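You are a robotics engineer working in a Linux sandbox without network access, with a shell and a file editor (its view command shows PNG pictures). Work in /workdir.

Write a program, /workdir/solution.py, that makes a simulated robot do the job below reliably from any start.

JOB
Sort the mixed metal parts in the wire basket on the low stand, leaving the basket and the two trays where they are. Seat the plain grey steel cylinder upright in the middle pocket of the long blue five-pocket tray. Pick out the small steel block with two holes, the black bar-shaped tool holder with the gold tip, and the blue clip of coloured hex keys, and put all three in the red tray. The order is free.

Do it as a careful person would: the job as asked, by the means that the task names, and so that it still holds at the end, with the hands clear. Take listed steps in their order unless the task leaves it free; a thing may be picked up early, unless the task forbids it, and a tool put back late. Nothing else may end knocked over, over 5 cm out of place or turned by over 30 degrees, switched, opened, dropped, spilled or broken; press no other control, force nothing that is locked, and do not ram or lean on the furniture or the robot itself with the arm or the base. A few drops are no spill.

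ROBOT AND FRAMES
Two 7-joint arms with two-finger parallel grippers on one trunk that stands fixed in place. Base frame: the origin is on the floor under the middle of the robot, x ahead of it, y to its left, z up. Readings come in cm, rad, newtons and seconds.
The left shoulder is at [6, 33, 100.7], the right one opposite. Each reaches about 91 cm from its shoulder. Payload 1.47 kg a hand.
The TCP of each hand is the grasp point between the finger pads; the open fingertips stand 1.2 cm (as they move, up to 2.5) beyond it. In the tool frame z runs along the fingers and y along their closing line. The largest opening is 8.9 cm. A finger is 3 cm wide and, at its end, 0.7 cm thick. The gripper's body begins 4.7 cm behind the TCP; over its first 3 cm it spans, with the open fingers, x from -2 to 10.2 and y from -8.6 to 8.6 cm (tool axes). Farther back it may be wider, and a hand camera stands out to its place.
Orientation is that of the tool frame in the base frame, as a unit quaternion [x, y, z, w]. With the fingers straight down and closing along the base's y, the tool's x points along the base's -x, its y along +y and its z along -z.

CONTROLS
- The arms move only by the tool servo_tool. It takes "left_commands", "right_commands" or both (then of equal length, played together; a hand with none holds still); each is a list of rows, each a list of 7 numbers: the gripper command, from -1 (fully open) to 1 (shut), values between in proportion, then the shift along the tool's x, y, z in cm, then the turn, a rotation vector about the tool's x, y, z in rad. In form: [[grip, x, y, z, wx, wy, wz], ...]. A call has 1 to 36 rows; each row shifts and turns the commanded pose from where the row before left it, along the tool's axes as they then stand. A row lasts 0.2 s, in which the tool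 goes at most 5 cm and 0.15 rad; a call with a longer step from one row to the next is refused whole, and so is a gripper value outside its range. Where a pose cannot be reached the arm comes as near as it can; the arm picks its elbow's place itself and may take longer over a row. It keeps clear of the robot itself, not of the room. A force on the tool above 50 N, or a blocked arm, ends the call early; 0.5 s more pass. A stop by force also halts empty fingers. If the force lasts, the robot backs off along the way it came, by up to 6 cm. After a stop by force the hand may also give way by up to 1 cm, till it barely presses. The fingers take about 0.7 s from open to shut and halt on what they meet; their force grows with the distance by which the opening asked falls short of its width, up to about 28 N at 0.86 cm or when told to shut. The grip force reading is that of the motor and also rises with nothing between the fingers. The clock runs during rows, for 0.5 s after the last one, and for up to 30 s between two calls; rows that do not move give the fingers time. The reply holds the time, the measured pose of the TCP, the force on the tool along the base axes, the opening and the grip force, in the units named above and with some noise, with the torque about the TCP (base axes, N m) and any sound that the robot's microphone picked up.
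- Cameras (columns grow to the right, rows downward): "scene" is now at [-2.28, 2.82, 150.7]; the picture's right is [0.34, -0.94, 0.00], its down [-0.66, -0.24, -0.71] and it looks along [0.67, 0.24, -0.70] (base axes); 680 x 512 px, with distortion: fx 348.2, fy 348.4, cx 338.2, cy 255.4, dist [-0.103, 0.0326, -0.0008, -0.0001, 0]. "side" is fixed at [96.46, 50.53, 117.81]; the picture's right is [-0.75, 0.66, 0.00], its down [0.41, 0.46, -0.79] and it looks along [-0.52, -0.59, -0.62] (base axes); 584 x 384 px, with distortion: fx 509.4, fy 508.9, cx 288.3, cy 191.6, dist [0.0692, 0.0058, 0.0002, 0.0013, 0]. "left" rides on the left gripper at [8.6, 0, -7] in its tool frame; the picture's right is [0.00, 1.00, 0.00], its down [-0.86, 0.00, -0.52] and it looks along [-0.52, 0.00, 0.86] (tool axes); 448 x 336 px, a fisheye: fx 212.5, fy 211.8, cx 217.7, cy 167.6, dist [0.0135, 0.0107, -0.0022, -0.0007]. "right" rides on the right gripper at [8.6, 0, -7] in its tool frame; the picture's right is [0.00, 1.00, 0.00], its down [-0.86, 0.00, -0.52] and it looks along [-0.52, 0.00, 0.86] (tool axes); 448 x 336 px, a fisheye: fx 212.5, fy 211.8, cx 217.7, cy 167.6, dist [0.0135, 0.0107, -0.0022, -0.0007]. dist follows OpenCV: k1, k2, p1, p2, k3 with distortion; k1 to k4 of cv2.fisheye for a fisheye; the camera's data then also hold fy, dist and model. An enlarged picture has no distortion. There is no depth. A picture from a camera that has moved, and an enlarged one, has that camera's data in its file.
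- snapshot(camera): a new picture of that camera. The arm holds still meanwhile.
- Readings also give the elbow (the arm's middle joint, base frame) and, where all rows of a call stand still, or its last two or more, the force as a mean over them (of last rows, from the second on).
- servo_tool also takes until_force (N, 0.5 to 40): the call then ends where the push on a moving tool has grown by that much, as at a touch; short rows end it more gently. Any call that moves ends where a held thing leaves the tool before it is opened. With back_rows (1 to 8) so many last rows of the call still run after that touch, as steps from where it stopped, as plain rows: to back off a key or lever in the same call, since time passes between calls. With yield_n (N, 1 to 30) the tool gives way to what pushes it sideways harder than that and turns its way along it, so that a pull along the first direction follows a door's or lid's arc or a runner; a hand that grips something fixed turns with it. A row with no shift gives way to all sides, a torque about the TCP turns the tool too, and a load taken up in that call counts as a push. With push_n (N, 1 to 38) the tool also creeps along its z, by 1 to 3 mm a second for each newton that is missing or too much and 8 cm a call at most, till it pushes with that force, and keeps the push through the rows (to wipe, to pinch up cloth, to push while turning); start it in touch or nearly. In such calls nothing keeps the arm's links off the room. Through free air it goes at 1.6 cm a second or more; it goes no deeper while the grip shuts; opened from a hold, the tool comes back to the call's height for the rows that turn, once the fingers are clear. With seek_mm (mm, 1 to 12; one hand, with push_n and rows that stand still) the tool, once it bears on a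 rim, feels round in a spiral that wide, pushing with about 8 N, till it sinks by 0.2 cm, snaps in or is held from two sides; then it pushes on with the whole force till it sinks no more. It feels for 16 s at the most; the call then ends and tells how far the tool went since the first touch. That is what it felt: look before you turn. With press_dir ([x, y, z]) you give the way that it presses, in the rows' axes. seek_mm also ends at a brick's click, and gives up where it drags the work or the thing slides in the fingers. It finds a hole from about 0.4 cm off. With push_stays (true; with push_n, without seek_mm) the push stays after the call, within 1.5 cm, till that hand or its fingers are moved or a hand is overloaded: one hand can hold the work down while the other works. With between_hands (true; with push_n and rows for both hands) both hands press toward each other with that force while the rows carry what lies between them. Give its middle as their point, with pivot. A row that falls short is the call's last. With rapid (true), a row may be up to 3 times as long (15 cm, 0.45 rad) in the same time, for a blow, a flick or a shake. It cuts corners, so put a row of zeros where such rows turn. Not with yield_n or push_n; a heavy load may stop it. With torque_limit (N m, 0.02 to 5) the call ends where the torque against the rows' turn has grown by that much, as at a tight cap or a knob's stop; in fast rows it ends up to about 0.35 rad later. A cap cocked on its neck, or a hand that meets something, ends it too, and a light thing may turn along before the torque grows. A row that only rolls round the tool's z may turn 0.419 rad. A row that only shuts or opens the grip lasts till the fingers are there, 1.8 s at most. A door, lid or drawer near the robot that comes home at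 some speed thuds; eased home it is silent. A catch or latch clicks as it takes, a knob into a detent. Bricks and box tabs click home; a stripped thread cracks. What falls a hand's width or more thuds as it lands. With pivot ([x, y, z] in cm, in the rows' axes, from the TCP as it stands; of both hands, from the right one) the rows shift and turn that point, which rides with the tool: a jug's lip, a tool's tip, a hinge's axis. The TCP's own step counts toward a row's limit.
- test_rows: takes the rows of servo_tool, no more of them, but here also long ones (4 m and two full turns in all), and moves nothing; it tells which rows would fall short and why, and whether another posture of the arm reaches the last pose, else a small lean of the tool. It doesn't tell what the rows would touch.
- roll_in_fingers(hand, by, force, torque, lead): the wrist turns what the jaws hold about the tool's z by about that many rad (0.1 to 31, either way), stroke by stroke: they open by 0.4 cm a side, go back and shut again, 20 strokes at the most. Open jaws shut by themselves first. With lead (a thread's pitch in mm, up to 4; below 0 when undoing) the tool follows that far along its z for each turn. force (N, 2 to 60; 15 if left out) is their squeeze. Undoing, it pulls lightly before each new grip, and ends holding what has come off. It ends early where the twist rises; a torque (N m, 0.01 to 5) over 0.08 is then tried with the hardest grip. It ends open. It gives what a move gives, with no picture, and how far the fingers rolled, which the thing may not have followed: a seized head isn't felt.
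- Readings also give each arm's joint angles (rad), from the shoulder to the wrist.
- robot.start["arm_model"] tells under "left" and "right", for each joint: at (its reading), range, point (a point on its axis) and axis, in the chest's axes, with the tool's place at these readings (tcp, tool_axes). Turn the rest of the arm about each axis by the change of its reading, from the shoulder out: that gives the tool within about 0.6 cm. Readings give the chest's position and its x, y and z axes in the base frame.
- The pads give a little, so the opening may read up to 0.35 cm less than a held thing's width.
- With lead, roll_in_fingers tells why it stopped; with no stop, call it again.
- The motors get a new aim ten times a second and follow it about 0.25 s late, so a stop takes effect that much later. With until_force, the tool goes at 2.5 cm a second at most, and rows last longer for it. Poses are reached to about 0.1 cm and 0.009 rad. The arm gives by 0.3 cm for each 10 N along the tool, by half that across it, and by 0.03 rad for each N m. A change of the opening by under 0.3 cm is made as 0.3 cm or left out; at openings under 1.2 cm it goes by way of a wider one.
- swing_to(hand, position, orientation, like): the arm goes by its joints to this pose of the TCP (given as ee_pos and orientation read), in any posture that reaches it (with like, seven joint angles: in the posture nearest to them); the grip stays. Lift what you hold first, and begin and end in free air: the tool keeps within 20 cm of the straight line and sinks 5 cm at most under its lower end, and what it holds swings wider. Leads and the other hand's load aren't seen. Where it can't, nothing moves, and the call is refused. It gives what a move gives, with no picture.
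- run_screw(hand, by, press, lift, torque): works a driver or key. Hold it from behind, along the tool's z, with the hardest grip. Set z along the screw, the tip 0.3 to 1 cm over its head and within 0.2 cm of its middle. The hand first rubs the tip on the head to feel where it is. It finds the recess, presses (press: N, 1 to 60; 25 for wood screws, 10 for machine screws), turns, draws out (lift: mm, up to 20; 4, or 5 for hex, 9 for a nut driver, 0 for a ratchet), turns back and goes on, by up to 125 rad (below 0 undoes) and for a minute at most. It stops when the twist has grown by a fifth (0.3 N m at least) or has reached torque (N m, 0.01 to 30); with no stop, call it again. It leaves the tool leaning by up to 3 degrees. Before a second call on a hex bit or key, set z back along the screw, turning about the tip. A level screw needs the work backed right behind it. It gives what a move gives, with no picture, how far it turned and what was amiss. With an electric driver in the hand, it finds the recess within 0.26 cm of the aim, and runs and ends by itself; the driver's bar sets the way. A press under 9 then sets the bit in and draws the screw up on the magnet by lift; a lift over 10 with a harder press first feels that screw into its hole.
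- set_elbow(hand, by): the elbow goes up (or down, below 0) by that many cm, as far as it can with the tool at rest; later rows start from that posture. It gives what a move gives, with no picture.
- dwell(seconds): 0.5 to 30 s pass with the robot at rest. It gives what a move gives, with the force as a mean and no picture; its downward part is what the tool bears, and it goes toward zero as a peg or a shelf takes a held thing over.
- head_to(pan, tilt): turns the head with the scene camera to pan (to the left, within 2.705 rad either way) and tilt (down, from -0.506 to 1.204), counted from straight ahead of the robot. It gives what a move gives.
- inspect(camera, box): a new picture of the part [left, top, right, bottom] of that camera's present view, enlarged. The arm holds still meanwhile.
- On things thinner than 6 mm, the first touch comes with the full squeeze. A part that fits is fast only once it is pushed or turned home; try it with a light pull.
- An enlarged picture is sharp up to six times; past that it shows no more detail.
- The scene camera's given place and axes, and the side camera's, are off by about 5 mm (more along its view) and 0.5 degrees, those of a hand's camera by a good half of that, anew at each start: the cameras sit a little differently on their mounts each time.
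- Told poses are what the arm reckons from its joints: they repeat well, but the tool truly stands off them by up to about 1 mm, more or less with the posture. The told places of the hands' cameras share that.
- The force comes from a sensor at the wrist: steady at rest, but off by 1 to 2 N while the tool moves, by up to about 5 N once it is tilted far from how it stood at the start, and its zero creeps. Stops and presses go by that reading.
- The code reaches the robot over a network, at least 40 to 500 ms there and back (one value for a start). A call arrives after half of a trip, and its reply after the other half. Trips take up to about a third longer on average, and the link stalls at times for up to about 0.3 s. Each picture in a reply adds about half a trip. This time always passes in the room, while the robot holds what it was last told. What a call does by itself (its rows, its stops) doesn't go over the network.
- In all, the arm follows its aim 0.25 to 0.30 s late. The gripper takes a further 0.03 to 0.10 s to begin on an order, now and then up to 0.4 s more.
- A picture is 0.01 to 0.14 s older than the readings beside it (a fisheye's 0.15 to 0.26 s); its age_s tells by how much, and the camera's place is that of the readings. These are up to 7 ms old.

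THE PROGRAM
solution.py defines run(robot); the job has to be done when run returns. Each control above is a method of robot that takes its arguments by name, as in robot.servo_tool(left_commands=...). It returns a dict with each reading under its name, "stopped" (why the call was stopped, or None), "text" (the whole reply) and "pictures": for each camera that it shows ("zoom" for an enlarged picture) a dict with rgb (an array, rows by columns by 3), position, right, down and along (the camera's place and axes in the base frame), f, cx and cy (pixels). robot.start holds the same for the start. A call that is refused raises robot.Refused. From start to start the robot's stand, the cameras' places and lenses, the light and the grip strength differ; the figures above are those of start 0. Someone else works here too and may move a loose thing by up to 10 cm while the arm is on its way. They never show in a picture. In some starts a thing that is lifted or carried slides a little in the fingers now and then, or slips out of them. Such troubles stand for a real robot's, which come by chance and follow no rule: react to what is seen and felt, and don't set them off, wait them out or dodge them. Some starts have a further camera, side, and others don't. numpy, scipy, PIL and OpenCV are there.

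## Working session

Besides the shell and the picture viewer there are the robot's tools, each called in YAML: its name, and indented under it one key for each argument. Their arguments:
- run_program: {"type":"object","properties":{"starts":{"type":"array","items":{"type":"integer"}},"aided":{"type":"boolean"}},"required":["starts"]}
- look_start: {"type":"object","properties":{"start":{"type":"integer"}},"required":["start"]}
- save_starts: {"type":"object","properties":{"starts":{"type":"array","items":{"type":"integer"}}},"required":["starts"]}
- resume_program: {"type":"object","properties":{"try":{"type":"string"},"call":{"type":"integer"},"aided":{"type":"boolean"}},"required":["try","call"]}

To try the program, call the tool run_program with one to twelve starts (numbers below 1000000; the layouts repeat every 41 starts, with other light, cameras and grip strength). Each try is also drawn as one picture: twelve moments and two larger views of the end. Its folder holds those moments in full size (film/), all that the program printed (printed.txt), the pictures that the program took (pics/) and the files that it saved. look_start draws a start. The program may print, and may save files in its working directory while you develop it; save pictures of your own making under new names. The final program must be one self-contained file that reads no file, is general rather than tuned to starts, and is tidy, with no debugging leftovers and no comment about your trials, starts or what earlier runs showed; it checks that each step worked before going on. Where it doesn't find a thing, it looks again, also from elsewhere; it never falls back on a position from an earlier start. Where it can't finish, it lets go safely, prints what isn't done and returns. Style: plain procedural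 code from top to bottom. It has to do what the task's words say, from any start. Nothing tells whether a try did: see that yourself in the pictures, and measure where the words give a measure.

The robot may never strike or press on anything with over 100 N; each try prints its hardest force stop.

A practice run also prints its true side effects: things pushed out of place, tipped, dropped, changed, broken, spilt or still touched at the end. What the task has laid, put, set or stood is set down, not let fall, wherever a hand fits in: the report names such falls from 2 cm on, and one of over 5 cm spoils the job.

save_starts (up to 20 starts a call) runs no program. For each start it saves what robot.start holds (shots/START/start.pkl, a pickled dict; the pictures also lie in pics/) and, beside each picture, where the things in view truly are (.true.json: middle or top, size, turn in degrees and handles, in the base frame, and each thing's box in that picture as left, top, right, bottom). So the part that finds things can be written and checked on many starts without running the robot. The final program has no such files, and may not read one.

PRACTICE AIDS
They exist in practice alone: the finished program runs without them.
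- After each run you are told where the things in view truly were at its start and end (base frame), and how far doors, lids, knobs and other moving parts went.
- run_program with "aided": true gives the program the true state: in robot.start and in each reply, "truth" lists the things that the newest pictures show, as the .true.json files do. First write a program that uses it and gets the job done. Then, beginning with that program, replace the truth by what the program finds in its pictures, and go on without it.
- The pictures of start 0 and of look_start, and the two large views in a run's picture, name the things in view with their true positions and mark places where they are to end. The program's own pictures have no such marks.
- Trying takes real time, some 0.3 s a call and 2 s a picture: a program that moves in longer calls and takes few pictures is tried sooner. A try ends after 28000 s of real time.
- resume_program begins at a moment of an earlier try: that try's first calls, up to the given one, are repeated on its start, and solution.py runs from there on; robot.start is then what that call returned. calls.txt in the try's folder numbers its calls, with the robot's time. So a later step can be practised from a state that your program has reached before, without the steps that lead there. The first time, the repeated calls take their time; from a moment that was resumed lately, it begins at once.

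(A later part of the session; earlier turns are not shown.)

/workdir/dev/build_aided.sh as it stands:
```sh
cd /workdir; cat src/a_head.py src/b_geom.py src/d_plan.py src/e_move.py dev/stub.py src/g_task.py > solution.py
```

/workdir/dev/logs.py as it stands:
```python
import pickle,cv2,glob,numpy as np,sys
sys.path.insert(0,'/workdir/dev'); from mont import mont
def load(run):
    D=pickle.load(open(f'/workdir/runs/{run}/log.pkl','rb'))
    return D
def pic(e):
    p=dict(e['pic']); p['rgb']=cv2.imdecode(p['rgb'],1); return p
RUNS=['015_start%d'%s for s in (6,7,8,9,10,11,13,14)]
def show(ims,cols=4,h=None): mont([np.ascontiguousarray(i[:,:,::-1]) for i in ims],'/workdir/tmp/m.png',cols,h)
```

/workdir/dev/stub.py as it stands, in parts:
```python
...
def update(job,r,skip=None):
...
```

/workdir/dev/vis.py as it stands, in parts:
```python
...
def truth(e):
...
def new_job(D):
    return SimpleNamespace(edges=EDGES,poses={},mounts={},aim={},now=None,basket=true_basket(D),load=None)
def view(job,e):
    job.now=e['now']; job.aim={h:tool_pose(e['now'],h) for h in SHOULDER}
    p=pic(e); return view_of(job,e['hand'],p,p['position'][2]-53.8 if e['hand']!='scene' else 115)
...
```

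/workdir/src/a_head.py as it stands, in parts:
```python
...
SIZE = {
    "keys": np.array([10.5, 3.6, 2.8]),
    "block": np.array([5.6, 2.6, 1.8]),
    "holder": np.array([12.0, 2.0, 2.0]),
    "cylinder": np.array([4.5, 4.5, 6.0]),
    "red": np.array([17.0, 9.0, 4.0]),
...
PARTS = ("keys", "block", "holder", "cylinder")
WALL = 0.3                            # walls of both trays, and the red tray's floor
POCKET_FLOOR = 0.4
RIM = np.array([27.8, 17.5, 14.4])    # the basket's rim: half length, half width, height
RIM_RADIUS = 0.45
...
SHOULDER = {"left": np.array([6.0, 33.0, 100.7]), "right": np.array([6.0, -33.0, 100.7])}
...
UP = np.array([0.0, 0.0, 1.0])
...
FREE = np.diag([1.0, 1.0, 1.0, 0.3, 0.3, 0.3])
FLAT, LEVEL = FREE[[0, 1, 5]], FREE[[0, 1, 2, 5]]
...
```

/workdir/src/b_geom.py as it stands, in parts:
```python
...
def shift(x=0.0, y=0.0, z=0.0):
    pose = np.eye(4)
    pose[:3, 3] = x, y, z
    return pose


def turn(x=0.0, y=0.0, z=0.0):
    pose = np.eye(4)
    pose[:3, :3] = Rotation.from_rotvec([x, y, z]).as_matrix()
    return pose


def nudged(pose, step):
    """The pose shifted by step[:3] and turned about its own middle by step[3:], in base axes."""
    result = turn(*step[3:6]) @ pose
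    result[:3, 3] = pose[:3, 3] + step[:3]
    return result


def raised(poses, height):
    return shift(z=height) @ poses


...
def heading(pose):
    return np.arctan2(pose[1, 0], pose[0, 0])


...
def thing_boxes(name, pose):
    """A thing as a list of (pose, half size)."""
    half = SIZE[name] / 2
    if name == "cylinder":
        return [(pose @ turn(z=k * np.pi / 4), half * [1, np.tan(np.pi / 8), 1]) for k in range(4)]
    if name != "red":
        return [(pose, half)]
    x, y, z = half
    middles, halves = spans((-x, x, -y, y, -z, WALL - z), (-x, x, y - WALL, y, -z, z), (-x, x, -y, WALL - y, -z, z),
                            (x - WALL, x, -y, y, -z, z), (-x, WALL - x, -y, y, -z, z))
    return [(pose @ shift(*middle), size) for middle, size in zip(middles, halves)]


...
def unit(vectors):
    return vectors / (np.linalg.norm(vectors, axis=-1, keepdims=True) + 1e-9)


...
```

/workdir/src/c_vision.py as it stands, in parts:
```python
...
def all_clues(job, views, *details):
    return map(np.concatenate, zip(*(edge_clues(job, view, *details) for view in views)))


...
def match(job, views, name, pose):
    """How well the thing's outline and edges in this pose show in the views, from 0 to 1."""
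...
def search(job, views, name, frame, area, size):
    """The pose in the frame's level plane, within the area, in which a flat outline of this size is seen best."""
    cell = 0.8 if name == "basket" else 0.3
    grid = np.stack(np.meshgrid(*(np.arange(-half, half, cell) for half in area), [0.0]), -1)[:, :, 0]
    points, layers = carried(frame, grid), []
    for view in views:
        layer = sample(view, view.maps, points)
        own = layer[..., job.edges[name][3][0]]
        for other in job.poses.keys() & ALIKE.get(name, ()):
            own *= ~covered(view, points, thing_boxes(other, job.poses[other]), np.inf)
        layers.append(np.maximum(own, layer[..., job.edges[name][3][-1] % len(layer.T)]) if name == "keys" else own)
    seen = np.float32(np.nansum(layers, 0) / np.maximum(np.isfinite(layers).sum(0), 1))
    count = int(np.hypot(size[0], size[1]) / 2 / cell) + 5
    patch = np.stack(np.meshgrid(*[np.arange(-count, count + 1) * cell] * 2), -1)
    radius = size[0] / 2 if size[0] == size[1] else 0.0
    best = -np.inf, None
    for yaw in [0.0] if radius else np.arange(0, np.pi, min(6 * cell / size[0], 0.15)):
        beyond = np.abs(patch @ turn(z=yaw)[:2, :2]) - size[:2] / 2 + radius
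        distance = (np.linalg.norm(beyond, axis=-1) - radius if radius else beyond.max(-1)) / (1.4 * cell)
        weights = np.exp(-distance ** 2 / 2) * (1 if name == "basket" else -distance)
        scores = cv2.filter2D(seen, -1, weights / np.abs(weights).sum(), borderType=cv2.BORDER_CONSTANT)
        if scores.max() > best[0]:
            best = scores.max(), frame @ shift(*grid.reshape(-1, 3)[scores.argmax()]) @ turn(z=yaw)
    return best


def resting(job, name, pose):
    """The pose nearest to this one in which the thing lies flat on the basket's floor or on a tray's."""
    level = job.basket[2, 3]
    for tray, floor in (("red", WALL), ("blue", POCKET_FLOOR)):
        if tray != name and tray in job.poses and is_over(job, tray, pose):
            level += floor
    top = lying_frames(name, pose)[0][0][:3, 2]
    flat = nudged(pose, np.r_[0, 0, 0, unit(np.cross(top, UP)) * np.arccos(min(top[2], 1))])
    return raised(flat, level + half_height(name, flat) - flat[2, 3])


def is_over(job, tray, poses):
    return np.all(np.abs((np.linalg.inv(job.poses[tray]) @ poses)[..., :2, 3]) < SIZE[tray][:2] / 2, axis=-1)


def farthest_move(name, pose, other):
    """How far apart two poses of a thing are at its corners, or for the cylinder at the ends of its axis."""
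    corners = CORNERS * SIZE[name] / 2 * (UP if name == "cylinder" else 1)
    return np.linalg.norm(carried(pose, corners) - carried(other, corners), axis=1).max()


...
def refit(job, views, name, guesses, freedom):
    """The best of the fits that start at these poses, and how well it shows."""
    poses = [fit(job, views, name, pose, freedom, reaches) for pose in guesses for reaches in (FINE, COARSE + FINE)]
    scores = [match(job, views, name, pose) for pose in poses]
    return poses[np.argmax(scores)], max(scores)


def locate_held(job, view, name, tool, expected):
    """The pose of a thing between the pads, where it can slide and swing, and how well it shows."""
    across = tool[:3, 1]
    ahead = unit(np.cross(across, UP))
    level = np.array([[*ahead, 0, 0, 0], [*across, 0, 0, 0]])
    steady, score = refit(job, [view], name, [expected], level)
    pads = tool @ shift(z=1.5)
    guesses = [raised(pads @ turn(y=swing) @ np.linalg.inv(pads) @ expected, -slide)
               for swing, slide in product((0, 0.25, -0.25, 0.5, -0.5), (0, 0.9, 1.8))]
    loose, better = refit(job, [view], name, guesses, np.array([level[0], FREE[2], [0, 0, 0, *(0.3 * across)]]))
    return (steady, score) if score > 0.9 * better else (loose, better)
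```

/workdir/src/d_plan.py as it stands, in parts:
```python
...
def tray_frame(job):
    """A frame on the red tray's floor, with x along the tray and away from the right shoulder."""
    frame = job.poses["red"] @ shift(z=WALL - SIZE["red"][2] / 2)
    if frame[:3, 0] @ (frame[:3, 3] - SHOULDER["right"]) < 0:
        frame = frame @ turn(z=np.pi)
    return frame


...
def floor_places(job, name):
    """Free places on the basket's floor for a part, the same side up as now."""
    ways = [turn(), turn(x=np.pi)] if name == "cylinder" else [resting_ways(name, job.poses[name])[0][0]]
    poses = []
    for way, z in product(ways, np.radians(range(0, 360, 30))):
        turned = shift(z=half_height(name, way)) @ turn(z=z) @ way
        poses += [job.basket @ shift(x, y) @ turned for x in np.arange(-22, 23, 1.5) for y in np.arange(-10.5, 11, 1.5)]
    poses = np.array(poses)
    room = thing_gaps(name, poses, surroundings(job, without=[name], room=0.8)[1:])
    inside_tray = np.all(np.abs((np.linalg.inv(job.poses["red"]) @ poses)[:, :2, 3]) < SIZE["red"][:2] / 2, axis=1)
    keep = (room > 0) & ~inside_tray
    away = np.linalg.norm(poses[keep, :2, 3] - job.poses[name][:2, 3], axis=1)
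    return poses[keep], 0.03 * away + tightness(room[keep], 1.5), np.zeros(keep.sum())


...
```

View /workdir/tmp/m.png

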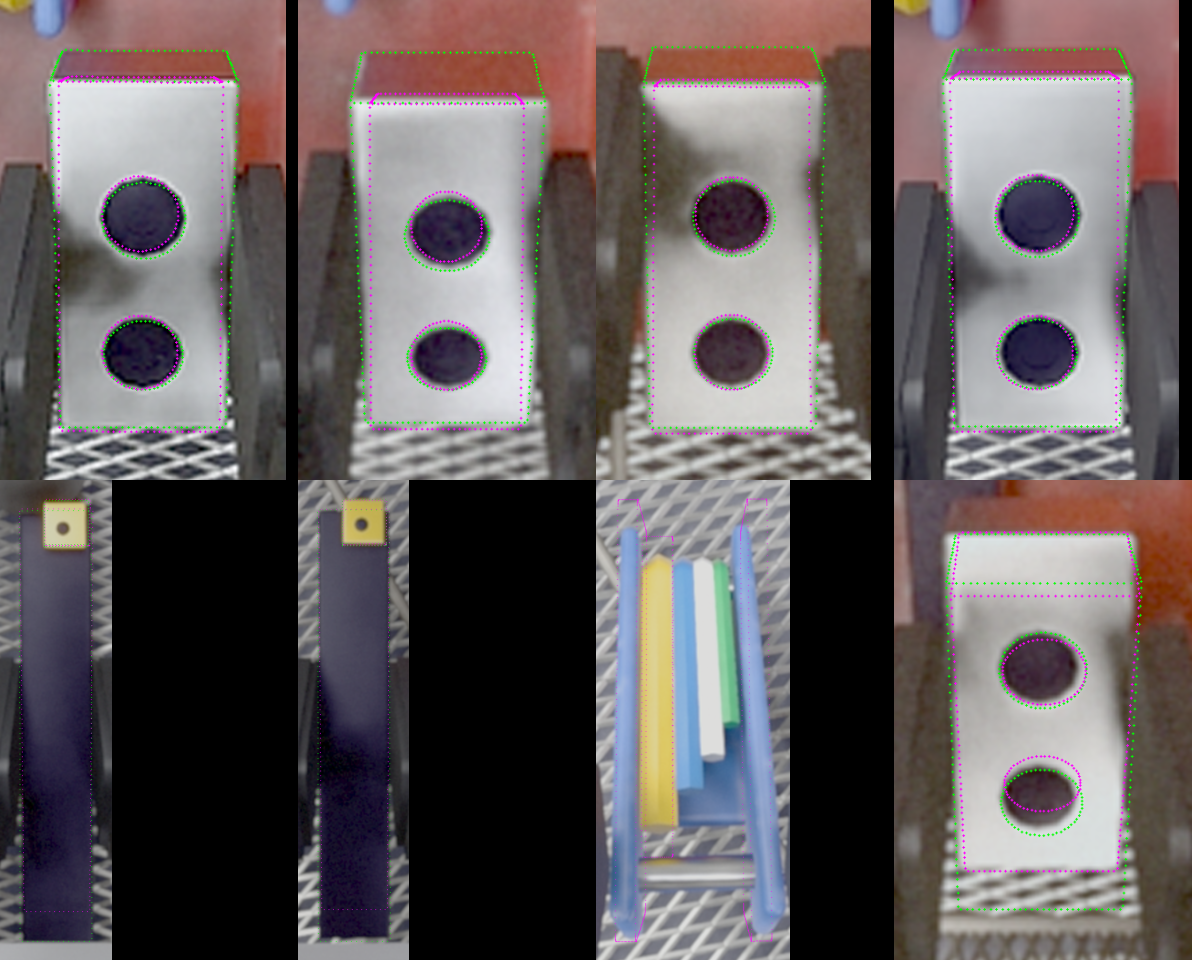

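```bash
cd /workdir; cat > dev/t_load.py <<'E'
exec(open('/workdir/dev/vis.py').read())
M=pickle.load(open('tmp/mounts.pkl','rb')); ims=[]
def parts(job,v,name,pose):
    out=[]
    for fine in (False, True):
        change, _, lengths, totals = all_clues(job, [v], name, pose, np.linspace(-1, 1, 41) * (0.7 if fine else 1), fine)
        out.append(change[:, 20] @ lengths / (0.7 * lengths.sum() + 0.3 * totals.sum() + 2))
    return np.array(out)
for run in sys.argv[1].split(','):
    D=load(run); job=new_job(D); job.mounts={h:M[run,h] for h in SHOULDER}
    for i,e in enumerate(D['log']):
        if e['tag'][:4]=='load':
            n=e['tag'][5:]; v=view(job,e); v.hand=[]; T,tl=truth(e); job.poses={k:p for k,p in T.items() if k!=n}; tool=job.aim[e['hand']]; t0=time.time()
            if n not in T: continue
            P0=tool@e['load']['held']; P0=max((P0@turn(z=z) for z in (0,np.pi)),key=lambda P:match(job,[v],n,fit(job,[v],n,P,FLAT)))
            across = tool[:3, 1]; ahead = unit(np.cross(across, UP)); level = np.array([[*ahead, 0, 0, 0], [*across, 0, 0, 0]])
            S, s0 = refit(job, [v], n, [P0], level)
            pads = tool @ shift(z=1.5)
            guesses = [raised(pads @ turn(y=swing) @ np.linalg.inv(pads) @ P0, -slide) for swing, slide in product((0, 0.25, -0.25, 0.5, -0.5), (0, 0.9, 1.8))]
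            P, s1 = refit(job, [v], n, guesses, np.array([*level, FREE[2], [0, 0, 0, *(0.3 * across)]]))
            F=shift(*T[n][:3,3])@turn(z=heading(tool))
            tilt=lambda P:np.degrees(np.arccos(min(abs(P[2,2]),1)))
            L=lambda P:(np.linalg.inv(F)@P)[:3,3]
            if s1>1.04*s0 or abs(L(P0)[2])>.3 or abs(tilt(P0)-tl[n])>3 or np.abs(L(S)[:2]).max()>.2:
                print(run[4:],i,n,'steady',L(S),'%.0f'%tilt(P0),parts(job,v,n,S),'loose',L(P),'%.0f/%d'%(tilt(P),tl[n]),parts(job,v,n,P),'%.2f'%(s1/s0),flush=True)
E
export OMP_NUM_THREADS=1; (python3 dev/t_load.py 015_start6,015_start7,015_start8,015_start9,012_start3 > tmp/o1.txt 2>&1 &) ; python3 dev/t_load.py 015_start10,015_start11,015_start13,015_start14 > tmp/o2.txt 2>&1; sleep 15; cat tmp/o1.txt tmp/o2.txt | cut -c1-170
```

```text
start6 37 block steady [-0.04  0.01  0.04] 0 [0.5  0.86] loose [-0.07  0.01 -0.15] 3/0 [0.55 0.87] 1.05
start6 49 holder steady [-0.14 -0.    0.14] 10 [0.64 0.82] loose [ 0.04 -0.   -0.08] 15/12 [0.68 0.88] 1.07
start6 57 holder steady [0.03 0.01 0.32] 0 [0.53 0.88] loose [0.15 0.01 0.05] 6/4 [0.64 0.92] 1.12
start6 64 holder steady [-0.04 -0.02  0.08] 10 [0.64 0.83] loose [0.22 0.01 0.01] 16/10 [0.69 0.85] 1.05
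start7 11 keys steady [-0.21 -0.09 -0.12] 0 [0.67 0.87] loose [-0.16 -0.08  0.07] 0/0 [0.72 0.88] 1.04
start7 38 block steady [ 0.02  0.   -0.03] 0 [0.4  0.81] loose [-0.54 -0.02 -0.85] 11/0 [0.49 0.92] 1.18
start7 56 cylinder steady [ 0.02 -0.08  0.03] 0 [0.42 0.83] loose [ 0.06 -0.08  0.1 ] 1/0 [0.47 0.83] 1.06
start7 57 cylinder steady [-0.12 -0.1  -0.14] 0 [0.48 0.72] loose [-0.2  -0.12 -0.18] 5/0 [0.55 0.68] 1.04
start8 11 keys steady [-0.2  -0.1   0.01] 0 [0.69 0.86] loose [-0.18 -0.1   0.01] 1/0 [0.69 0.86] 1.00
start8 30 block steady [-0.03 -0.05 -0.01] 0 [0.49 0.84] loose [-0.07 -0.06 -0.08] 3/0 [0.52 0.88] 1.05
start8 31 block steady [ 0.01 -0.01  0.02] 0 [0.35 0.81] loose [-1.37  0.01 -1.56] 20/0 [0.44 0.79] 1.11
start8 43 holder steady [0.09 0.05 0.  ] 10 [0.56 0.77] loose [ 0.16  0.05 -0.3 ] 14/10 [0.6  0.77] 1.04
start8 49 cylinder steady [-0.07 -0.07  0.04] 0 [0.46 0.81] loose [-0.08 -0.07  0.14] 3/0 [0.54 0.84] 1.11
start8 50 cylinder steady [-0.03 -0.07  0.01] 0 [0.47 0.72] loose [-0.12 -0.08  0.03] 3/0 [0.51 0.75] 1.05
start9 18 keys steady [ 0.32 -0.19  1.88] 0 [0.42 0.8 ] loose [-0.04 -0.07  0.36] 3/0 [0.73 0.93] 1.43
start9 49 block steady [-0.07  0.01 -0.  ] 0 [0.39 0.79] loose [-0.24  0.01 -0.34] 7/0 [0.49 0.89] 1.19
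start9 87 cylinder steady [ 0.09 -0.04  1.65] 0 [0.37 0.63] loose [ 0.04 -0.03  0.11] 1/0 [0.63 0.81] 1.48
start3 34 block steady [-0.12 -0.01 -0.05] 0 [0.31 0.84] loose [-0.87 -0.05 -1.13] 14/0 [0.5  0.91] 1.32
start3 35 block steady [-0.04 -0.    0.03] 0 [0.41 0.82] loose [-0.11 -0.01 -0.08] 3/0 [0.43 0.88] 1.06
start3 59 holder steady [-0.1   0.08  0.02] 0 [0.44 0.72] loose [-0.09  0.09 -0.27] 1/0 [0.52 0.76] 1.11
start3 94 keys steady [-0.07  0.02  0.33] 0 [0.69 0.83] loose [-0.08  0.02 -0.05] 3/1 [0.71 0.86] 1.04
start3 111 block steady [-0.39  0.03  0.64] 0 [0.31 0.85] loose [-0.51  0.04  0.1 ] 9/2 [0.41 0.87] 1.16
start10 56 cylinder steady [ 0.05  0.   -0.08] 0 [0.45 0.86] loose [ 0.13 -0.01  0.12] 0/0 [0.5  0.85] 1.05
start11 38 block steady [-0.02 -0.01 -0.07] 0 [0.45 0.83] loose [-0.46 -0.04 -0.71] 10/0 [0.5  0.93] 1.12
start11 50 holder steady [-0.04  0.02  0.01] 10 [0.55 0.83] loose [ 0.13  0.03 -0.13] 14/10 [0.58 0.86] 1.05
start11 56 cylinder steady [-0.03 -0.08 -0.  ] 0 [0.4  0.87] loose [ 0.01 -0.1   0.07] 1/0 [0.45 0.87] 1.07
start13 18 keys steady [ 0.2  -0.18  1.72] 0 [0.39 0.77] loose [ 0.09 -0.02  0.44] 2/0 [0.72 0.89] 1.46
start13 19 keys steady [ 0.63 -0.07  1.42] 0 [0.37 0.66] loose [ 0.06 -0.01  0.08] 21/20 [0.55 0.78] 1.31
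start13 20 keys steady [-0.13 -0.06  0.29] 0 [0.44 0.69] loose [-0.34 -0.    0.  ] 13/24 [0.52 0.73] 1.11
start13 41 block steady [-0.06 -0.03 -0.  ] 0 [0.44 0.86] loose [-0.07 -0.02 -0.02] 1/4 [0.45 0.86] 1.01
start13 42 block steady [0.   0.   0.06] 0 [0.51 0.82] loose [-0.06  0.01  0.  ] 3/4 [0.51 0.84] 1.01
start13 57 holder steady [ 0.07 -0.02  0.08] 5 [0.47 0.7 ] loose [ 0.02 -0.01 -0.08] 3/5 [0.51 0.71] 1.06
start13 65 holder steady [-0.08  0.03  0.29] 5 [0.42 0.72] loose [-0.05  0.02  0.05] 3/4 [0.49 0.72] 1.09
start13 73 holder steady [-0.09  0.04  0.33] 5 [0.43 0.72] loose [-0.06  0.05  0.1 ] 3/5 [0.52 0.73] 1.10
start13 87 cylinder steady [0.13 0.07 0.3 ] 0 [0.7  0.86] loose [0.12 0.06 0.16] 0/1 [0.7 0.9] 1.03
start14 18 keys steady [-0.02 -0.08 -0.37] 0 [0.51 0.88] loose [-0.   -0.07  0.02] 2/0 [0.62 0.91] 1.12
start14 30 block steady [-0.02 -0.02 -0.13] 0 [0.52 0.87] loose [-0.06 -0.02 -0.16] 3/0 [0.54 0.91] 1.05
```

```bash
cd /workdir; python3 - <<'E'
s=open('dev/t_load.py').read()
s=s.replace("P, s1 = refit(job, [v], n, guesses, np.array([*level, FREE[2], [0, 0, 0, *(0.3 * across)]]))","P, s1 = refit(job, [v], n, guesses, np.array([level[1], FREE[2], 0.3*np.r_[np.cross(across,(P0-pads)[:3,3]), across]]))")
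s=s.replace("if s1>1.04*s0","if s1>1.06*s0")
open('dev/t_load.py','w').write(s)
E
export OMP_NUM_THREADS=1; (python3 dev/t_load.py 015_start6,015_start7,015_start8,015_start9,012_start3 > tmp/o1.txt 2>&1 &) ; python3 dev/t_load.py 015_start10,015_start11,015_start13,015_start14 > tmp/o2.txt 2>&1; sleep 15; cat tmp/o1.txt tmp/o2.txt | cut -c1-170
```

```text
start6 57 holder steady [0.03 0.01 0.32] 0 [0.53 0.88] loose [0.04 0.02 0.01] 3/4 [0.63 0.91] 1.10
start7 11 keys steady [-0.21 -0.09 -0.12] 0 [0.67 0.87] loose [ 0.03 -0.07  0.13] 1/0 [0.73 0.86] 1.04
start8 11 keys steady [-0.2  -0.1   0.01] 0 [0.69 0.86] loose [-0.04 -0.1   0.03] 2/0 [0.7  0.85] 0.99
start8 49 cylinder steady [-0.07 -0.07  0.04] 0 [0.46 0.81] loose [-0.12 -0.07  0.1 ] 3/0 [0.52 0.85] 1.09
start9 18 keys steady [ 0.32 -0.19  1.88] 0 [0.42 0.8 ] loose [-0.03 -0.08  0.21] 3/0 [0.71 0.93] 1.41
start9 49 block steady [-0.07  0.01 -0.  ] 0 [0.39 0.79] loose [-0.16  0.02 -0.23] 9/0 [0.47 0.89] 1.16
start9 87 cylinder steady [ 0.09 -0.04  1.65] 0 [0.37 0.63] loose [ 0.03 -0.02  0.18] 0/0 [0.64 0.79] 1.48
start3 59 holder steady [-0.1   0.08  0.02] 0 [0.44 0.72] loose [-0.07  0.09 -0.34] 2/0 [0.52 0.75] 1.10
start3 94 keys steady [-0.07  0.02  0.33] 0 [0.69 0.83] loose [-0.04  0.02 -0.05] 5/1 [0.71 0.87] 1.04
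start3 111 block steady [-0.39  0.03  0.64] 0 [0.31 0.85] loose [0.23 0.03 1.02] 12/2 [0.3  0.76] 0.93
start11 56 cylinder steady [-0.03 -0.08 -0.  ] 0 [0.4  0.87] loose [ 0.02 -0.09  0.09] 1/0 [0.46 0.87] 1.07
start13 18 keys steady [ 0.2  -0.18  1.72] 0 [0.39 0.77] loose [ 0.15 -0.03  0.14] 0/0 [0.69 0.89] 1.43
start13 19 keys steady [ 0.63 -0.07  1.42] 0 [0.37 0.66] loose [-0.07 -0.02 -0.02] 16/20 [0.52 0.75] 1.26
start13 20 keys steady [-0.13 -0.06  0.29] 0 [0.44 0.69] loose [-0.58 -0.03  0.28] 8/24 [0.49 0.72] 1.07
start13 41 block steady [-0.06 -0.03 -0.  ] 0 [0.44 0.86] loose [ 0.16 -0.02  0.32] 4/4 [0.45 0.85] 1.01
start13 42 block steady [0.   0.   0.06] 0 [0.51 0.82] loose [0.05 0.   0.17] 3/4 [0.51 0.86] 1.01
start13 65 holder steady [-0.08  0.03  0.29] 5 [0.42 0.72] loose [-0.03  0.01  0.  ] 4/4 [0.49 0.72] 1.09
start13 73 holder steady [-0.09  0.04  0.33] 5 [0.43 0.72] loose [-0.01  0.05 -0.11] 7/5 [0.51 0.73] 1.10
start13 87 cylinder steady [0.13 0.07 0.3 ] 0 [0.7  0.86] loose [0.08 0.07 0.09] 0/1 [0.67 0.9 ] 1.01
start14 18 keys steady [-0.02 -0.08 -0.37] 0 [0.51 0.88] loose [-0.12 -0.07  0.1 ] 4/0 [0.6  0.91] 1.10
```

```bash
cd /workdir; for r in 015_start9 015_start6; do echo == $r; grep -v -E "posture|^    J" runs/$r/printed.txt | sed -E 's/ J \[.*//' | cut -c1-230; done; echo; grep -v -E "posture|^    J" runs/015_start13/printed.txt | sed -E 's/ J \[.*//' | cut -c1-230 | head -14
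```

```text
== 015_start9
t=33.5 survey red (u-10.8 v0.5 z2.0 az-135 t0) blue (u-0.9 v0.5 z0.8 az-135 t0) in tray {}
t=33.5 keys left relay cost 0.50 pick (u7.3 v6.0 z3.6 az-45 t15) place (u8.6 v5.8 z3.6 az15 t15) drop 0.0
    in hand keys [-0.28 -0.03  2.16] planned [-0.32 -0.    2.18] tilt 0 F [-0.1, -0.2, -2.0]
    in hand keys [-0.28  0.04  2.15] planned [-0.28 -0.03  2.16] tilt 0 F [0.1, -0.2, -1.8]
t=93.2 survey red (u-10.8 v0.5 z2.0 az-135 t0) blue (u-0.9 v0.5 z0.8 az-135 t0) in tray {}
t=93.2 keys right final cost -0.10 pick (u10.9 v2.4 z3.7 az15 t35) place (u-10.5 v-1.6 z4.0 az45 t35) drop 0.0
 -1.7] [np.float64(-0.43), np.float64(-0.37), np.float64(-0.32), np.float64(-0.27), np.float64(-0.21), np.float64(-0.12), np.float64(-0.01), np.float64(0.14), np.float64(0.31), np.float64(0.5), np.float64(0.69), np.float64(-0.5), 
    in hand keys [ 1.28 -0.05  6.01] planned [2.48 0.   4.56] tilt 0 F [-0.1, 0.0, -0.2]
Trouble: the hex key clip has slipped from the fingers stopped in row 3 (right hand): the held thing left the tool; the commanded pose is now the measured one 113.2
   moved keys (u8.7 v6.4 z6.7 az-165 t-0) -> (u9.4 v4.2 z1.4 az-160 t0) tilt 0
t=124.0 survey red (u-10.8 v0.5 z2.0 az-135 t0) blue (u-0.9 v0.5 z0.8 az-135 t0) in tray {}
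t=124.0 keys right final cost 0.15 pick (u11.2 v0.4 z3.7 az20 t35) place (u-10.5 v-1.2 z4.0 az45 t35) drop 0.0
 -1.5 -1.5] [np.float64(-0.3), np.float64(-0.27), np.float64(-0.24), np.float64(-0.21), np.float64(-0.18), np.float64(-0.12), np.float64(-0.03), np.float64(0.09), np.float64(0.25), np.float64(0.44), np.float64(0.63), np.float64(-0
    in hand keys [2.1  0.   4.31] planned [2.16 0.   4.33] tilt 0 F [0.2, 0.0, -2.1]
    in hand keys [1.98 0.04 4.5 ] planned [2.1  0.   4.31] tilt 2 F [0.0, -0.3, -2.1]
t=172.3 survey red (u-10.8 v0.5 z2.0 az-135 t0) blue (u-0.9 v0.5 z0.8 az-135 t0) in tray {'keys': [2.6, 0.2, 1.5]}
   moved keys (u-10.6 v3.1 z1.8 az-135 t0) -> (u-8.4 v3.2 z1.8 az-135 t0) tilt 0
t=201.9 survey red (u-10.9 v0.5 z2.0 az-135 t0) blue (u-0.9 v0.5 z0.8 az-135 t0) in tray {'keys': [2.6, 2.5, 1.5]}
t=201.9 block right relay cost 0.54 pick (u7.0 v-8.2 z3.3 az45 t0) place (u7.0 v-4.7 z3.3 az45 t0) drop 0.0
    in hand block [ 0.41 -0.05  2.47] planned [0.2  0.   2.44] tilt 0 F [0.1, 0.2, -2.3]
    in hand block [0.37 0.03 2.43] planned [ 0.41 -0.05  2.47] tilt 0 F [0.2, 0.2, -2.1]
t=243.5 survey red (u-10.8 v0.6 z2.0 az-135 t0) blue (u-0.9 v0.5 z0.8 az-135 t0) in tray {'keys': [2.5, 2.4, 1.5]}
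t=243.5 block right final cost 0.15 pick (u7.0 v-5.3 z3.2 az45 t23) place (u-11.8 v-5.0 z3.5 az45 t23) drop 0.0
Trouble: the steel block has slipped from the fingers stopped in row 3 (right hand): the held thing left the tool; the commanded pose is now the measured one 263.3
   moved block (u7.0 v-4.7 z2.7 az45 t-0) -> (u7.1 v-4.5 z0.9 az44 t0) tilt 0
t=274.2 survey red (u-10.8 v0.6 z2.0 az-135 t0) blue (u-0.9 v0.5 z0.8 az-135 t0) in tray {'keys': [2.5, 2.4, 1.5]}
t=274.2 block right final cost 0.15 pick (u7.1 v-5.1 z3.2 az44 t23) place (u-11.8 v-5.0 z3.5 az45 t23) drop 0.0
    in hand block [-0.35 -0.02  2.42] planned [-0.36 -0.    2.39] tilt 0 F [0.1, 0.4, -2.3]
    in hand block [-0.35 -0.01  2.42] planned [-0.35 -0.02  2.42] tilt 0 F [0.1, 0.6, -2.3]
t=320.8 survey red (u-10.8 v0.6 z2.0 az-135 t0) blue (u-0.9 v0.5 z0.8 az-135 t0) in tray {'keys': [2.5, 2.4, 1.5], 'block': [-5.0, -0.9, 1.0]}
   moved block (u-11.7 v-4.4 z1.3 az45 t0) -> (u-13.7 v-4.4 z1.3 az46 t0) tilt 0
t=351.1 survey red (u-10.8 v0.6 z2.0 az-135 t0) blue (u-0.9 v0.5 z0.8 az-135 t0) in tray {'keys': [2.5, 2.4, 1.5], 'block': [-5.0, -2.9, 1.0]}
t=351.1 holder right final cost 2.72 pick (u16.0 v-5.6 z3.3 az45 t27) place (u-11.0 v-5.3 z5.4 az41 t17) drop 0.0
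  2.6] [np.float64(-0.19), np.float64(-0.06), np.float64(0.03), np.float64(0.1), np.float64(0.16), np.float64(0.2), np.float64(0.26), np.float64(0.32), np.float64(0.41), np.float64(0.53), np.float64(0.67), np.float64(-0.34), np.fl
    in hand holder [3.14 0.01 4.16] planned [3.06 0.   4.13] tilt 0 F [0.2, 0.3, -3.9]
Trouble: the tool holder has slipped from the fingers stopped in row 5 (right hand): the held thing left the tool; the commanded pose is now the measured one 379.0
   moved holder (u5.8 v-3.6 z7.7 az44 t-4) -> (u6.6 v-3.6 z1.1 az43 t0) tilt 0
t=390.1 survey red (u-10.8 v0.6 z2.0 az-135 t0) blue (u-0.9 v0.5 z0.8 az-135 t0) in tray {'keys': [2.5, 2.4, 1.5], 'block': [-5.0, -2.9, 1.0]}
t=390.1 holder right final cost 4.97 pick (u6.7 v-7.0 z3.8 az43 t19) place (u-11.1 v-4.6 z5.2 az41 t19) drop 1.2
    in hand holder [ 2.54 -0.05  3.75] planned [2.33 0.   3.69] tilt 0 F [0.0, 0.6, -3.9]
Trouble: the tool holder has slipped from the fingers stopped in row 3 (right hand): the held thing left the tool; the commanded pose is now the measured one 411.3
   moved holder (u6.6 v-3.5 z7.4 az43 t0) -> (u6.9 v-3.7 z1.1 az53 t0) tilt 0
t=421.6 survey red (u-10.8 v0.6 z2.0 az-135 t0) blue (u-0.9 v0.5 z0.8 az-135 t0) in tray {'keys': [2.5, 2.4, 1.5], 'block': [-5.0, -2.9, 1.0]}
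t=421.6 holder right final cost 5.24 pick (u6.4 v-7.4 z3.7 az53 t15) place (u-10.8 v-4.9 z5.2 az37 t15) drop 1.2
    in hand holder [ 2.98 -0.03  3.67] planned [2.98 0.   3.57] tilt 0 F [0.3, 0.3, -3.7]
    in hand holder [ 2.95 -0.06  3.65] planned [ 2.98 -0.03  3.67] tilt 0 F [0.1, 0.6, -3.7]
Trouble: the tool holder met something on its way into the tray stopped in row 11 (right hand): the force on the tool changed by as much as was asked; the commanded pose now lies on the row's line, as far along as the tool got 456
    in hand holder [ 2.96 -0.03  3.64] planned [ 2.95 -0.06  3.65] tilt 0 F [0.2, 0.5, -3.6]
t=486.7 survey red (u-10.8 v0.6 z2.0 az-135 t0) blue (u-0.9 v0.5 z0.8 az-135 t0) in tray {'keys': [2.6, 2.5, 1.5], 'block': [-4.9, -2.8, 1.0]}
t=486.7 holder right final cost 2.90 pick (u5.4 v-5.7 z3.3 az45 t27) place (u-11.0 v-4.9 z5.3 az41 t17) drop 0.0
  2.8] [np.float64(-0.16), np.float64(-0.02), np.float64(0.1), np.float64(0.2), np.float64(0.28), np.float64(0.35), np.float64(0.43), np.float64(0.52), np.float64(0.63), np.float64(0.76), np.float64(0.9), np.float64(-0.32), np.flo
    in hand holder [ 2.67 -0.04  3.93] planned [2.7  0.   3.95] tilt 0 F [0.1, 0.1, -3.8]
    in hand holder [ 2.75 -0.01  3.92] planned [ 2.67 -0.04  3.93] tilt 10 F [-0.1, 0.6, -3.7]
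   moved holder (u-11.0 v-1.0 z2.4 az41 t-10) -> (u-11.1 v-1.2 z1.5 az41 t0) tilt 0
t=536.7 survey red (u-10.6 v0.7 z2.0 az-136 t0) blue (u-0.9 v0.5 z0.8 az-135 t0) in tray {'keys': [2.5, 2.4, 1.5], 'block': [-5.0, -2.9, 1.0], 'holder': [-1.9, -0.5, 1.2]}
t=536.7 cylinder right final cost 0.57 pick (u17.0 v8.0 z5.2 az45 t31) place (u-0.9 v0.5 z5.6 az45 t31) drop 0.0
    in hand cylinder [-2.02 -0.03  3.3 ] planned [-1.14 -0.    1.9 ] tilt 0 F [-0.5, -1.2, 0.1]
    in hand cylinder [-2.21 -0.04  3.39] planned [-2.02 -0.03  3.3 ] tilt 0 F [0.2, 0.7, -7.3]
    in hand cylinder [-2.09  0.05  3.39] planned [-2.21 -0.04  3.39] tilt 0 F [0.2, 0.7, -7.0]
t=591.4 survey red (u-10.7 v0.6 z2.0 az-136 t0) blue (u-1.0 v0.5 z0.8 az-135 t0) in tray {'keys': [2.5, 2.4, 1.5], 'block': [-5.0, -2.8, 1.0], 'holder': [-1.8, -0.4, 1.2]}
Not done: []
== 015_start6
t=30.1 survey red (u-10.8 v0.5 z2.0 az-135 t0) blue (u-0.9 v0.4 z0.8 az-135 t0) in tray {}
t=30.1 keys left relay cost 0.39 pick (u7.3 v6.0 z3.5 az-45 t8) place (u8.5 v5.8 z3.5 az45 t8) drop 0.0
    in hand keys [0.03 0.06 2.02] planned [-0.04 -0.    2.07] tilt 0 F [0.0, 0.2, -1.8]
Trouble: the hex key clip has slipped from the fingers stopped in row 15 (left hand): the held thing left the tool; the commanded pose is now the measured one 61.5
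   moved keys (u8.5 v6.3 z4.7 az-135 t-0) -> (u8.2 v6.4 z1.4 az-153 t0) tilt 0
t=77.9 survey red (u-10.8 v0.5 z2.0 az-135 t0) blue (u-0.9 v0.4 z0.8 az-135 t0) in tray {}
t=77.9 keys right final cost 1.35 pick (u10.1 v0.8 z3.7 az27 t35) place (u-10.3 v-2.8 z4.0 az45 t35) drop 0.0
  0.1] [np.float64(-0.26), np.float64(-0.19), np.float64(-0.14), np.float64(-0.07), np.float64(0.01), np.float64(0.12), np.float64(0.26), np.float64(0.42), np.float64(0.6), np.float64(0.78), np.float64(-0.33), np.float64(-0.43), n
    in hand keys [3.26 0.01 5.2 ] planned [3.47 0.   5.25] tilt 0 F [-0.5, 0.0, -2.0]
    in hand keys [ 3.24 -0.01  5.21] planned [3.26 0.01 5.2 ] tilt 0 F [-0.8, -0.1, -2.4]
t=123.6 survey red (u-10.8 v0.5 z2.0 az-135 t0) blue (u-0.9 v0.4 z0.8 az-135 t0) in tray {'keys': [2.8, 0.4, 1.5]}
   moved keys (u-10.4 v3.3 z1.8 az-135 t0) -> (u-8.9 v3.4 z1.8 az-142 t0) tilt 0
t=152.1 survey red (u-10.6 v0.6 z2.0 az-134 t0) blue (u-0.9 v0.5 z0.8 az-135 t0) in tray {'keys': [2.8, 1.7, 1.5]}
t=152.1 block left relay cost 0.54 pick (u7.0 v-8.2 z3.3 az45 t0) place (u7.0 v-4.7 z3.3 az45 t0) drop 0.0
    in hand block [0.34 0.02 2.53] planned [0.2  0.   2.44] tilt 0 F [0.2, 0.2, -1.9]
    in hand block [ 0.35 -0.07  2.56] planned [0.34 0.02 2.53] tilt 0 F [0.2, 0.2, -1.4]
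t=205.4 survey red (u-10.6 v0.7 z2.0 az-134 t0) blue (u-0.9 v0.5 z0.8 az-135 t0) in tray {'keys': [2.7, 1.6, 1.5]}
t=205.4 block right final cost 2.20 pick (u7.0 v-5.3 z3.3 az45 t27) place (u-11.7 v-4.9 z4.2 az46 t27) drop 0.6
    in hand block [-0.65  0.06  2.2 ] planned [-0.54  0.    2.38] tilt 0 F [-1.0, -0.4, -2.2]
    in hand block [-0.65 -0.    2.24] planned [-0.65  0.06  2.2 ] tilt 0 F [-0.8, -0.5, -2.4]
   moved block (u-11.7 v-4.3 z2.4 az46 t-0) -> (u-11.5 v-4.2 z1.3 az46 t0) tilt 0
t=249.2 survey red (u-10.6 v0.7 z2.0 az-134 t0) blue (u-0.9 v0.5 z0.8 az-135 t0) in tray {'keys': [2.7, 1.6, 1.5], 'block': [-4.9, -0.8, 1.0]}
   moved block (u-11.5 v-4.2 z1.3 az46 t0) -> (u-13.5 v-4.2 z1.3 az47 t0) tilt 0
t=278.2 survey red (u-10.6 v0.6 z2.0 az-134 t0) blue (u-0.9 v0.5 z0.8 az-135 t0) in tray {'keys': [2.8, 1.7, 1.5], 'block': [-4.9, -2.7, 1.0]}
t=278.2 holder right final cost 4.06 pick (u16.0 v-5.1 z3.3 az45 t31) place (u-10.6 v-4.9 z5.3 az38 t21) drop 0.0
  1.9  1.9] [np.float64(-0.09), np.float64(-0.01), np.float64(0.05), np.float64(0.09), np.float64(0.13), np.float64(0.17), np.float64(0.24), np.float64(0.32), np.float64(0.44), np.float64(0.59), np.float64(0.75), np.float64(-0.2),
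    in hand holder [2.21 0.01 4.05] planned [2.42 0.   4.13] tilt 0 F [-1.0, -0.6, -3.2]
    in hand holder [2.18 0.04 4.19] planned [2.21 0.01 4.05] tilt 12 F [-0.5, 0.0, -3.8]
Trouble: the tool holder met something on its way into the tray stopped in row 3 (right hand): the force on the tool changed by as much as was asked; the commanded pose now lies on the row's line, as far along as the tool got 318.
Trouble: the tool holder has slipped from the fingers
   moved holder (u5.5 v0.0 z5.1 az45 t-0) -> (u5.5 v-0.2 z1.1 az47 t0) tilt 0
t=338.9 survey red (u-10.4 v0.7 z2.0 az-135 t0) blue (u-0.9 v0.5 z0.8 az-135 t0) in tray {'keys': [2.8, 1.8, 1.5], 'block': [-4.8, -2.8, 1.0]}
t=338.9 holder right final cost 3.81 pick (u5.3 v-4.4 z3.3 az47 t31) place (u-10.4 v-4.8 z5.3 az37 t21) drop 0.0
    in hand holder [2.54 0.02 4.28] planned [ 2.42 -0.    4.13] tilt 0 F [-0.6, 0.1, -4.1]
    in hand holder [2.54 0.03 4.28] planned [2.54 0.02 4.28] tilt 10 F [-0.5, 0.1, -3.7]
Trouble: the tool holder met something on its way into the tray stopped in row 3 (right hand): the force on the tool changed by as much as was asked; the commanded pose now lies on the row's line, as far along as the tool got 371.
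    in hand holder [ 2.28 -0.03  4.5 ] planned [2.54 0.03 4.28] tilt 4 F [-0.5, 0.0, -4.0]
t=399.8 survey red (u-10.1 v0.6 z2.0 az-135 t0) blue (u-0.9 v0.5 z0.8 az-135 t0) in tray {'keys': [2.8, 1.7, 1.5], 'block': [-4.8, -2.8, 1.0]}
t=399.8 holder right final cost 3.66 pick (u5.4 v-4.2 z3.3 az45 t31) place (u-10.1 v-4.9 z5.3 az37 t21) drop 0.0
    in hand holder [2.34 0.01 4.09] planned [2.42 0.   4.13] tilt 0 F [-0.9, 0.2, -3.9]
    in hand holder [ 2.35 -0.06  4.18] planned [2.34 0.01 4.09] tilt 10 F [-0.9, 0.0, -4.1]
   moved holder (u-10.6 v-1.0 z2.4 az37 t-10) -> (u-10.6 v-1.2 z1.5 az37 t0) tilt 0
t=446.6 survey red (u-10.1 v0.6 z2.0 az-136 t0) blue (u-0.9 v0.5 z0.8 az-135 t0) in tray {'keys': [2.7, 1.7, 1.5], 'block': [-4.8, -2.9, 1.0], 'holder': [-1.8, -0.6, 1.2]}
t=446.6 cylinder left final cost 0.55 pick (u17.1 v8.0 z5.2 az45 t27) place (u-0.9 v0.5 z5.6 az15 t27) drop 0.0
    in hand cylinder [-1.12 -0.1   1.83] planned [-1.   -0.    1.97] tilt 0 F [0.5, 0.2, -6.7]
    in hand cylinder [-1.13 -0.07  1.82] planned [-1.12 -0.1   1.83] tilt 0 F [0.4, 0.1, -6.9]
    in hand cylinder [-1.17 -0.04  1.81] planned [-1.13 -0.07  1.82] tilt 1 F [0.5, 0.3, -6.9]
t=511.6 survey red (u-10.1 v0.6 z2.0 az-136 t0) blue (u-0.9 v0.4 z0.8 az-135 t0) in tray {'keys': [2.7, 1.8, 1.5], 'block': [-4.7, -2.8, 1.0], 'holder': [-1.7, -0.5, 1.1]}
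Not done: []

t=31.4 survey red (u-10.8 v0.5 z2.0 az-135 t0) blue (u-0.9 v0.5 z0.8 az-135 t0) in tray {}
t=31.4 keys left relay cost 0.50 pick (u7.3 v6.0 z3.6 az-45 t15) place (u8.6 v5.8 z3.6 az15 t15) drop 0.0
    in hand keys [-0.21  0.02  2.08] planned [-0.32 -0.    2.18] tilt 0 F [-1.1, 0.1, -1.1]
    in hand keys [-0.13  0.02  2.1 ] planned [-0.21  0.02  2.08] tilt 0 F [-0.3, -0.3, -1.9]
t=87.3 survey red (u-10.8 v0.5 z2.0 az-135 t0) blue (u-0.9 v0.5 z0.8 az-135 t0) in tray {}
t=87.3 keys right final cost -0.10 pick (u11.0 v2.2 z3.7 az15 t35) place (u-10.5 v-1.6 z4.0 az45 t35) drop 0.0
 -1.8] [np.float64(-0.43), np.float64(-0.37), np.float64(-0.32), np.float64(-0.27), np.float64(-0.2), np.float64(-0.12), np.float64(-0.0), np.float64(0.14), np.float64(0.32), np.float64(0.5), np.float64(0.69), np.float64(-0.5), np
    in hand keys [ 1.28 -0.03  5.81] planned [2.48 0.   4.56] tilt 0 F [-1.8, 2.9, 1.9]
   moved blue (u-0.9 v0.5 z0.8 az-135 t0) -> (u-12.3 v-2.3 z0.8 az-169 t0) tilt 0
   moved red (u-10.8 v0.5 z2.0 az-135 t0) -> (u-19.4 v-4.5 z2.0 az-169 t0) tilt 0
    in hand keys [-0.13 -0.08  6.56] planned [ 1.28 -0.03  5.81] tilt 20 F [-2.6, 3.4, 2.7]
Trouble: the hex key clip met something on its way into the tray stopped in row 5 (right hand): the force on the tool changed by as much as was asked; the commanded pose now lies on the row's line, as far along as the tool got 118
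    in hand keys [-0.39 -0.18  6.73] planned [-0.13 -0.08  6.56] tilt 24 F [-1.9, 2.9, 1.3]
   moved keys (u-8.0 v4.5 z0.4 az-165 t0) -> (u-8.6 v5.2 z1.4 az-164 t0) tilt 0
```

```bash
cd /workdir; python3 - <<'E'
import re
s=open('src/c_vision.py').read()
a=s.index('def locate_held')
s=s[:a]+'''def locate_held(job, view, name, tool, expected):
    """The pose of a thing between the pads, where it can slide down and swing, and how well it shows."""
    view.hand, pads = [], tool @ shift(z=1.5)
    across = np.r_[tool[:3, 1], 0, 0, 0]
    ahead = np.r_[unit(np.cross(tool[:3, 1], UP)), 0, 0, 0]
    swing = np.r_[np.cross(tool[:3, 1], (expected - pads)[:3, 3]), tool[:3, 1]]
    steady, score = refit(job, [view], name, [expected], np.array([ahead, across]))
    guesses = [raised(pads @ turn(y=angle) @ np.linalg.inv(pads) @ expected, -slide)
               for angle, slide in product((0, 0.25, -0.25, 0.5, -0.5), (0, 0.9, 1.8))]
    loose, better = refit(job, [view], name, guesses, np.array([across, FREE[2], 0.3 * swing]))
    return (steady, score) if score > 0.92 * better else (loose, better)
'''
s=s.replace('''    for tray, floor in (("red", WALL), ("blue", POCKET_FLOOR)):
        if tray != name and tray in job.poses and is_over(job, tray, pose):
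            level += floor
''','''    if name in PARTS and any(tray in job.poses and is_over(job, tray, pose) for tray in TRAYS):
        level += FLOOR
''')
s=s.replace('''        weights = np.exp(-distance ** 2 / 2) * (1 if name == "basket" else -distance)''','''        weights = np.exp(-distance ** 2 / 2) * (1 - distance ** 2 if name == "basket" else -distance)''')
open('src/c_vision.py','w').write(s)
s=open('src/a_head.py').read()
s=s.replace('''WALL = 0.3                            # walls of both trays, and the red tray's floor
POCKET_FLOOR = 0.4
''','''TRAYS = ("blue", "red")
WALL, FLOOR = 0.3, 0.4                # how thick these are in both trays
''')
open('src/a_head.py','w').write(s)
s=open('src/b_geom.py').read()
s=s.replace("(-x, x, -y, y, -z, WALL - z)","(-x, x, -y, y, -z, FLOOR - z)")
open('src/b_geom.py','w').write(s)
s=open('src/d_plan.py').read()
s=s.replace('shift(z=WALL - SIZE["red"][2] / 2)','shift(z=FLOOR - SIZE["red"][2] / 2)').replace('POCKET_FLOOR','FLOOR')
s=s.replace('''    inside_tray = np.all(np.abs((np.linalg.inv(job.poses["red"]) @ poses)[:, :2, 3]) < SIZE["red"][:2] / 2, axis=1)
    keep = (room > 0) & ~inside_tray
''','''    keep = (room > 0) & ~is_over(job, "red", poses)
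''')
open('src/d_plan.py','w').write(s)
E
grep -n "POCKET_FLOOR" src/*; cat > dev/t_confirm.py <<'E'
exec(open('/workdir/dev/vis.py').read())
M=pickle.load(open('tmp/mounts.pkl','rb')); rng=np.random.default_rng(0); R={}
for run in sys.argv[1].split(','):
    D=load(run); job=new_job(D); job.mounts={h:M[run,h] for h in SHOULDER}
    for i,e in enumerate(D['log']):
        k=e['tag'].split()
        if k[0] not in('confirm','load'): continue
        v=view(job,e); T,tl=truth(e); job.poses=dict(e['poses']); job.poses.update(T)
        if k[0]=='confirm': names=[k[1]]+([n for n in PARTS[:2] if is_over(job,'red',job.poses[n])] if k[1]=='red' else [])
        elif is_over(job,'red',job.poses[k[1]]): names=['red']+[n for n in PARTS[:3] if n!=k[1] and is_over(job,'red',job.poses[n])]
        elif k[1]=='cylinder' and is_over(job,'blue',job.poses[k[1]]): names=['blue']
        else: continue
        for n in names:
            if n not in T or tl[n]>2: continue
            P0=max((T[n]@turn(z=z) for z in (0,np.pi)),key=lambda P:match(job,[v],n,P))
            P,sc=refit(job,[v],n,[nudged(P0,np.r_[rng.normal(0,.15,2),0,0,0,rng.normal(0,.015)])],FLAT)
            a=rng.uniform(0,6.3); W=nudged(P0,np.r_[rng.uniform(1.5,6)*np.array([np.cos(a),np.sin(a)]),0,0,0,rng.normal(0,.2)])
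            Q,sw=refit(job,[v],n,[W],FLAT)
            R.setdefault(' '.join(k)+' > '+n,[]).append((sc,farthest_move(n,P,P0),sw,farthest_move(n,Q,W)))
for k,r in sorted(R.items()):
    r=np.array(r); acc=r[r[:,3]<.9]
    print(f'{k:26s} n{len(r):2d} score min {r[:,0].min():.2f} med {np.median(r[:,0]):.2f} err med {np.median(r[:,1]):.2f} top',np.sort(r[:,1])[-2:],'wrong',np.sort(acc[:,2])[-3:])
E
export OMP_NUM_THREADS=1; python3 dev/t_confirm.py 015_start6,015_start7,015_start8,015_start9,012_start3,015_start10,015_start11,015_start13,015_start14
```

```text
confirm block > block      n21 score min 0.67 med 0.78 err med 0.11 top [0.16 0.17] wrong [0.07 0.24 0.32]
confirm cylinder > cylinder n11 score min 0.60 med 0.70 err med 0.04 top [0.07 0.1 ] wrong [0.09 0.12 0.13]
confirm holder > holder    n19 score min 0.78 med 0.83 err med 0.07 top [0.1  0.23] wrong [0.09 0.53 0.57]
confirm keys > keys        n26 score min 0.76 med 0.81 err med 0.10 top [0.2  0.27] wrong [0.33 0.34 0.36]
confirm red > block        n 7 score min 0.63 med 0.68 err med 0.09 top [0.13 0.16] wrong [0.   0.03 0.07]
confirm red > keys         n14 score min 0.67 med 0.81 err med 0.09 top [0.12 0.14] wrong [0.34 0.58 0.58]
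confirm red > red          n14 score min 0.73 med 0.85 err med 0.07 top [0.15 0.16] wrong [0.04 0.08 0.55]
load block > holder        n 1 score min 0.45 med 0.45 err med 0.29 top [0.29] wrong []
load block > keys          n 8 score min 0.68 med 0.74 err med 0.05 top [0.1  0.11] wrong [0.22 0.23 0.27]
load block > red           n10 score min 0.77 med 0.85 err med 0.08 top [0.13 0.14] wrong [0.05 0.1  0.2 ]
load cylinder > blue       n13 score min 0.45 med 0.57 err med 0.07 top [0.09 0.14] wrong [0.02]
load holder > block        n10 score min 0.38 med 0.52 err med 0.10 top [0.12 0.14] wrong [0.03 0.09 0.13]
load holder > keys         n14 score min 0.57 med 0.67 err med 0.11 top [0.19 0.22] wrong [0.23 0.23 0.41]
load holder > red          n15 score min 0.71 med 0.84 err med 0.13 top [0.18 0.21] wrong [0.05 0.06 0.07]
load keys > red            n 8 score min 0.53 med 0.70 err med 0.10 top [0.11 0.13] wrong [0.03 0.14 0.54]
```

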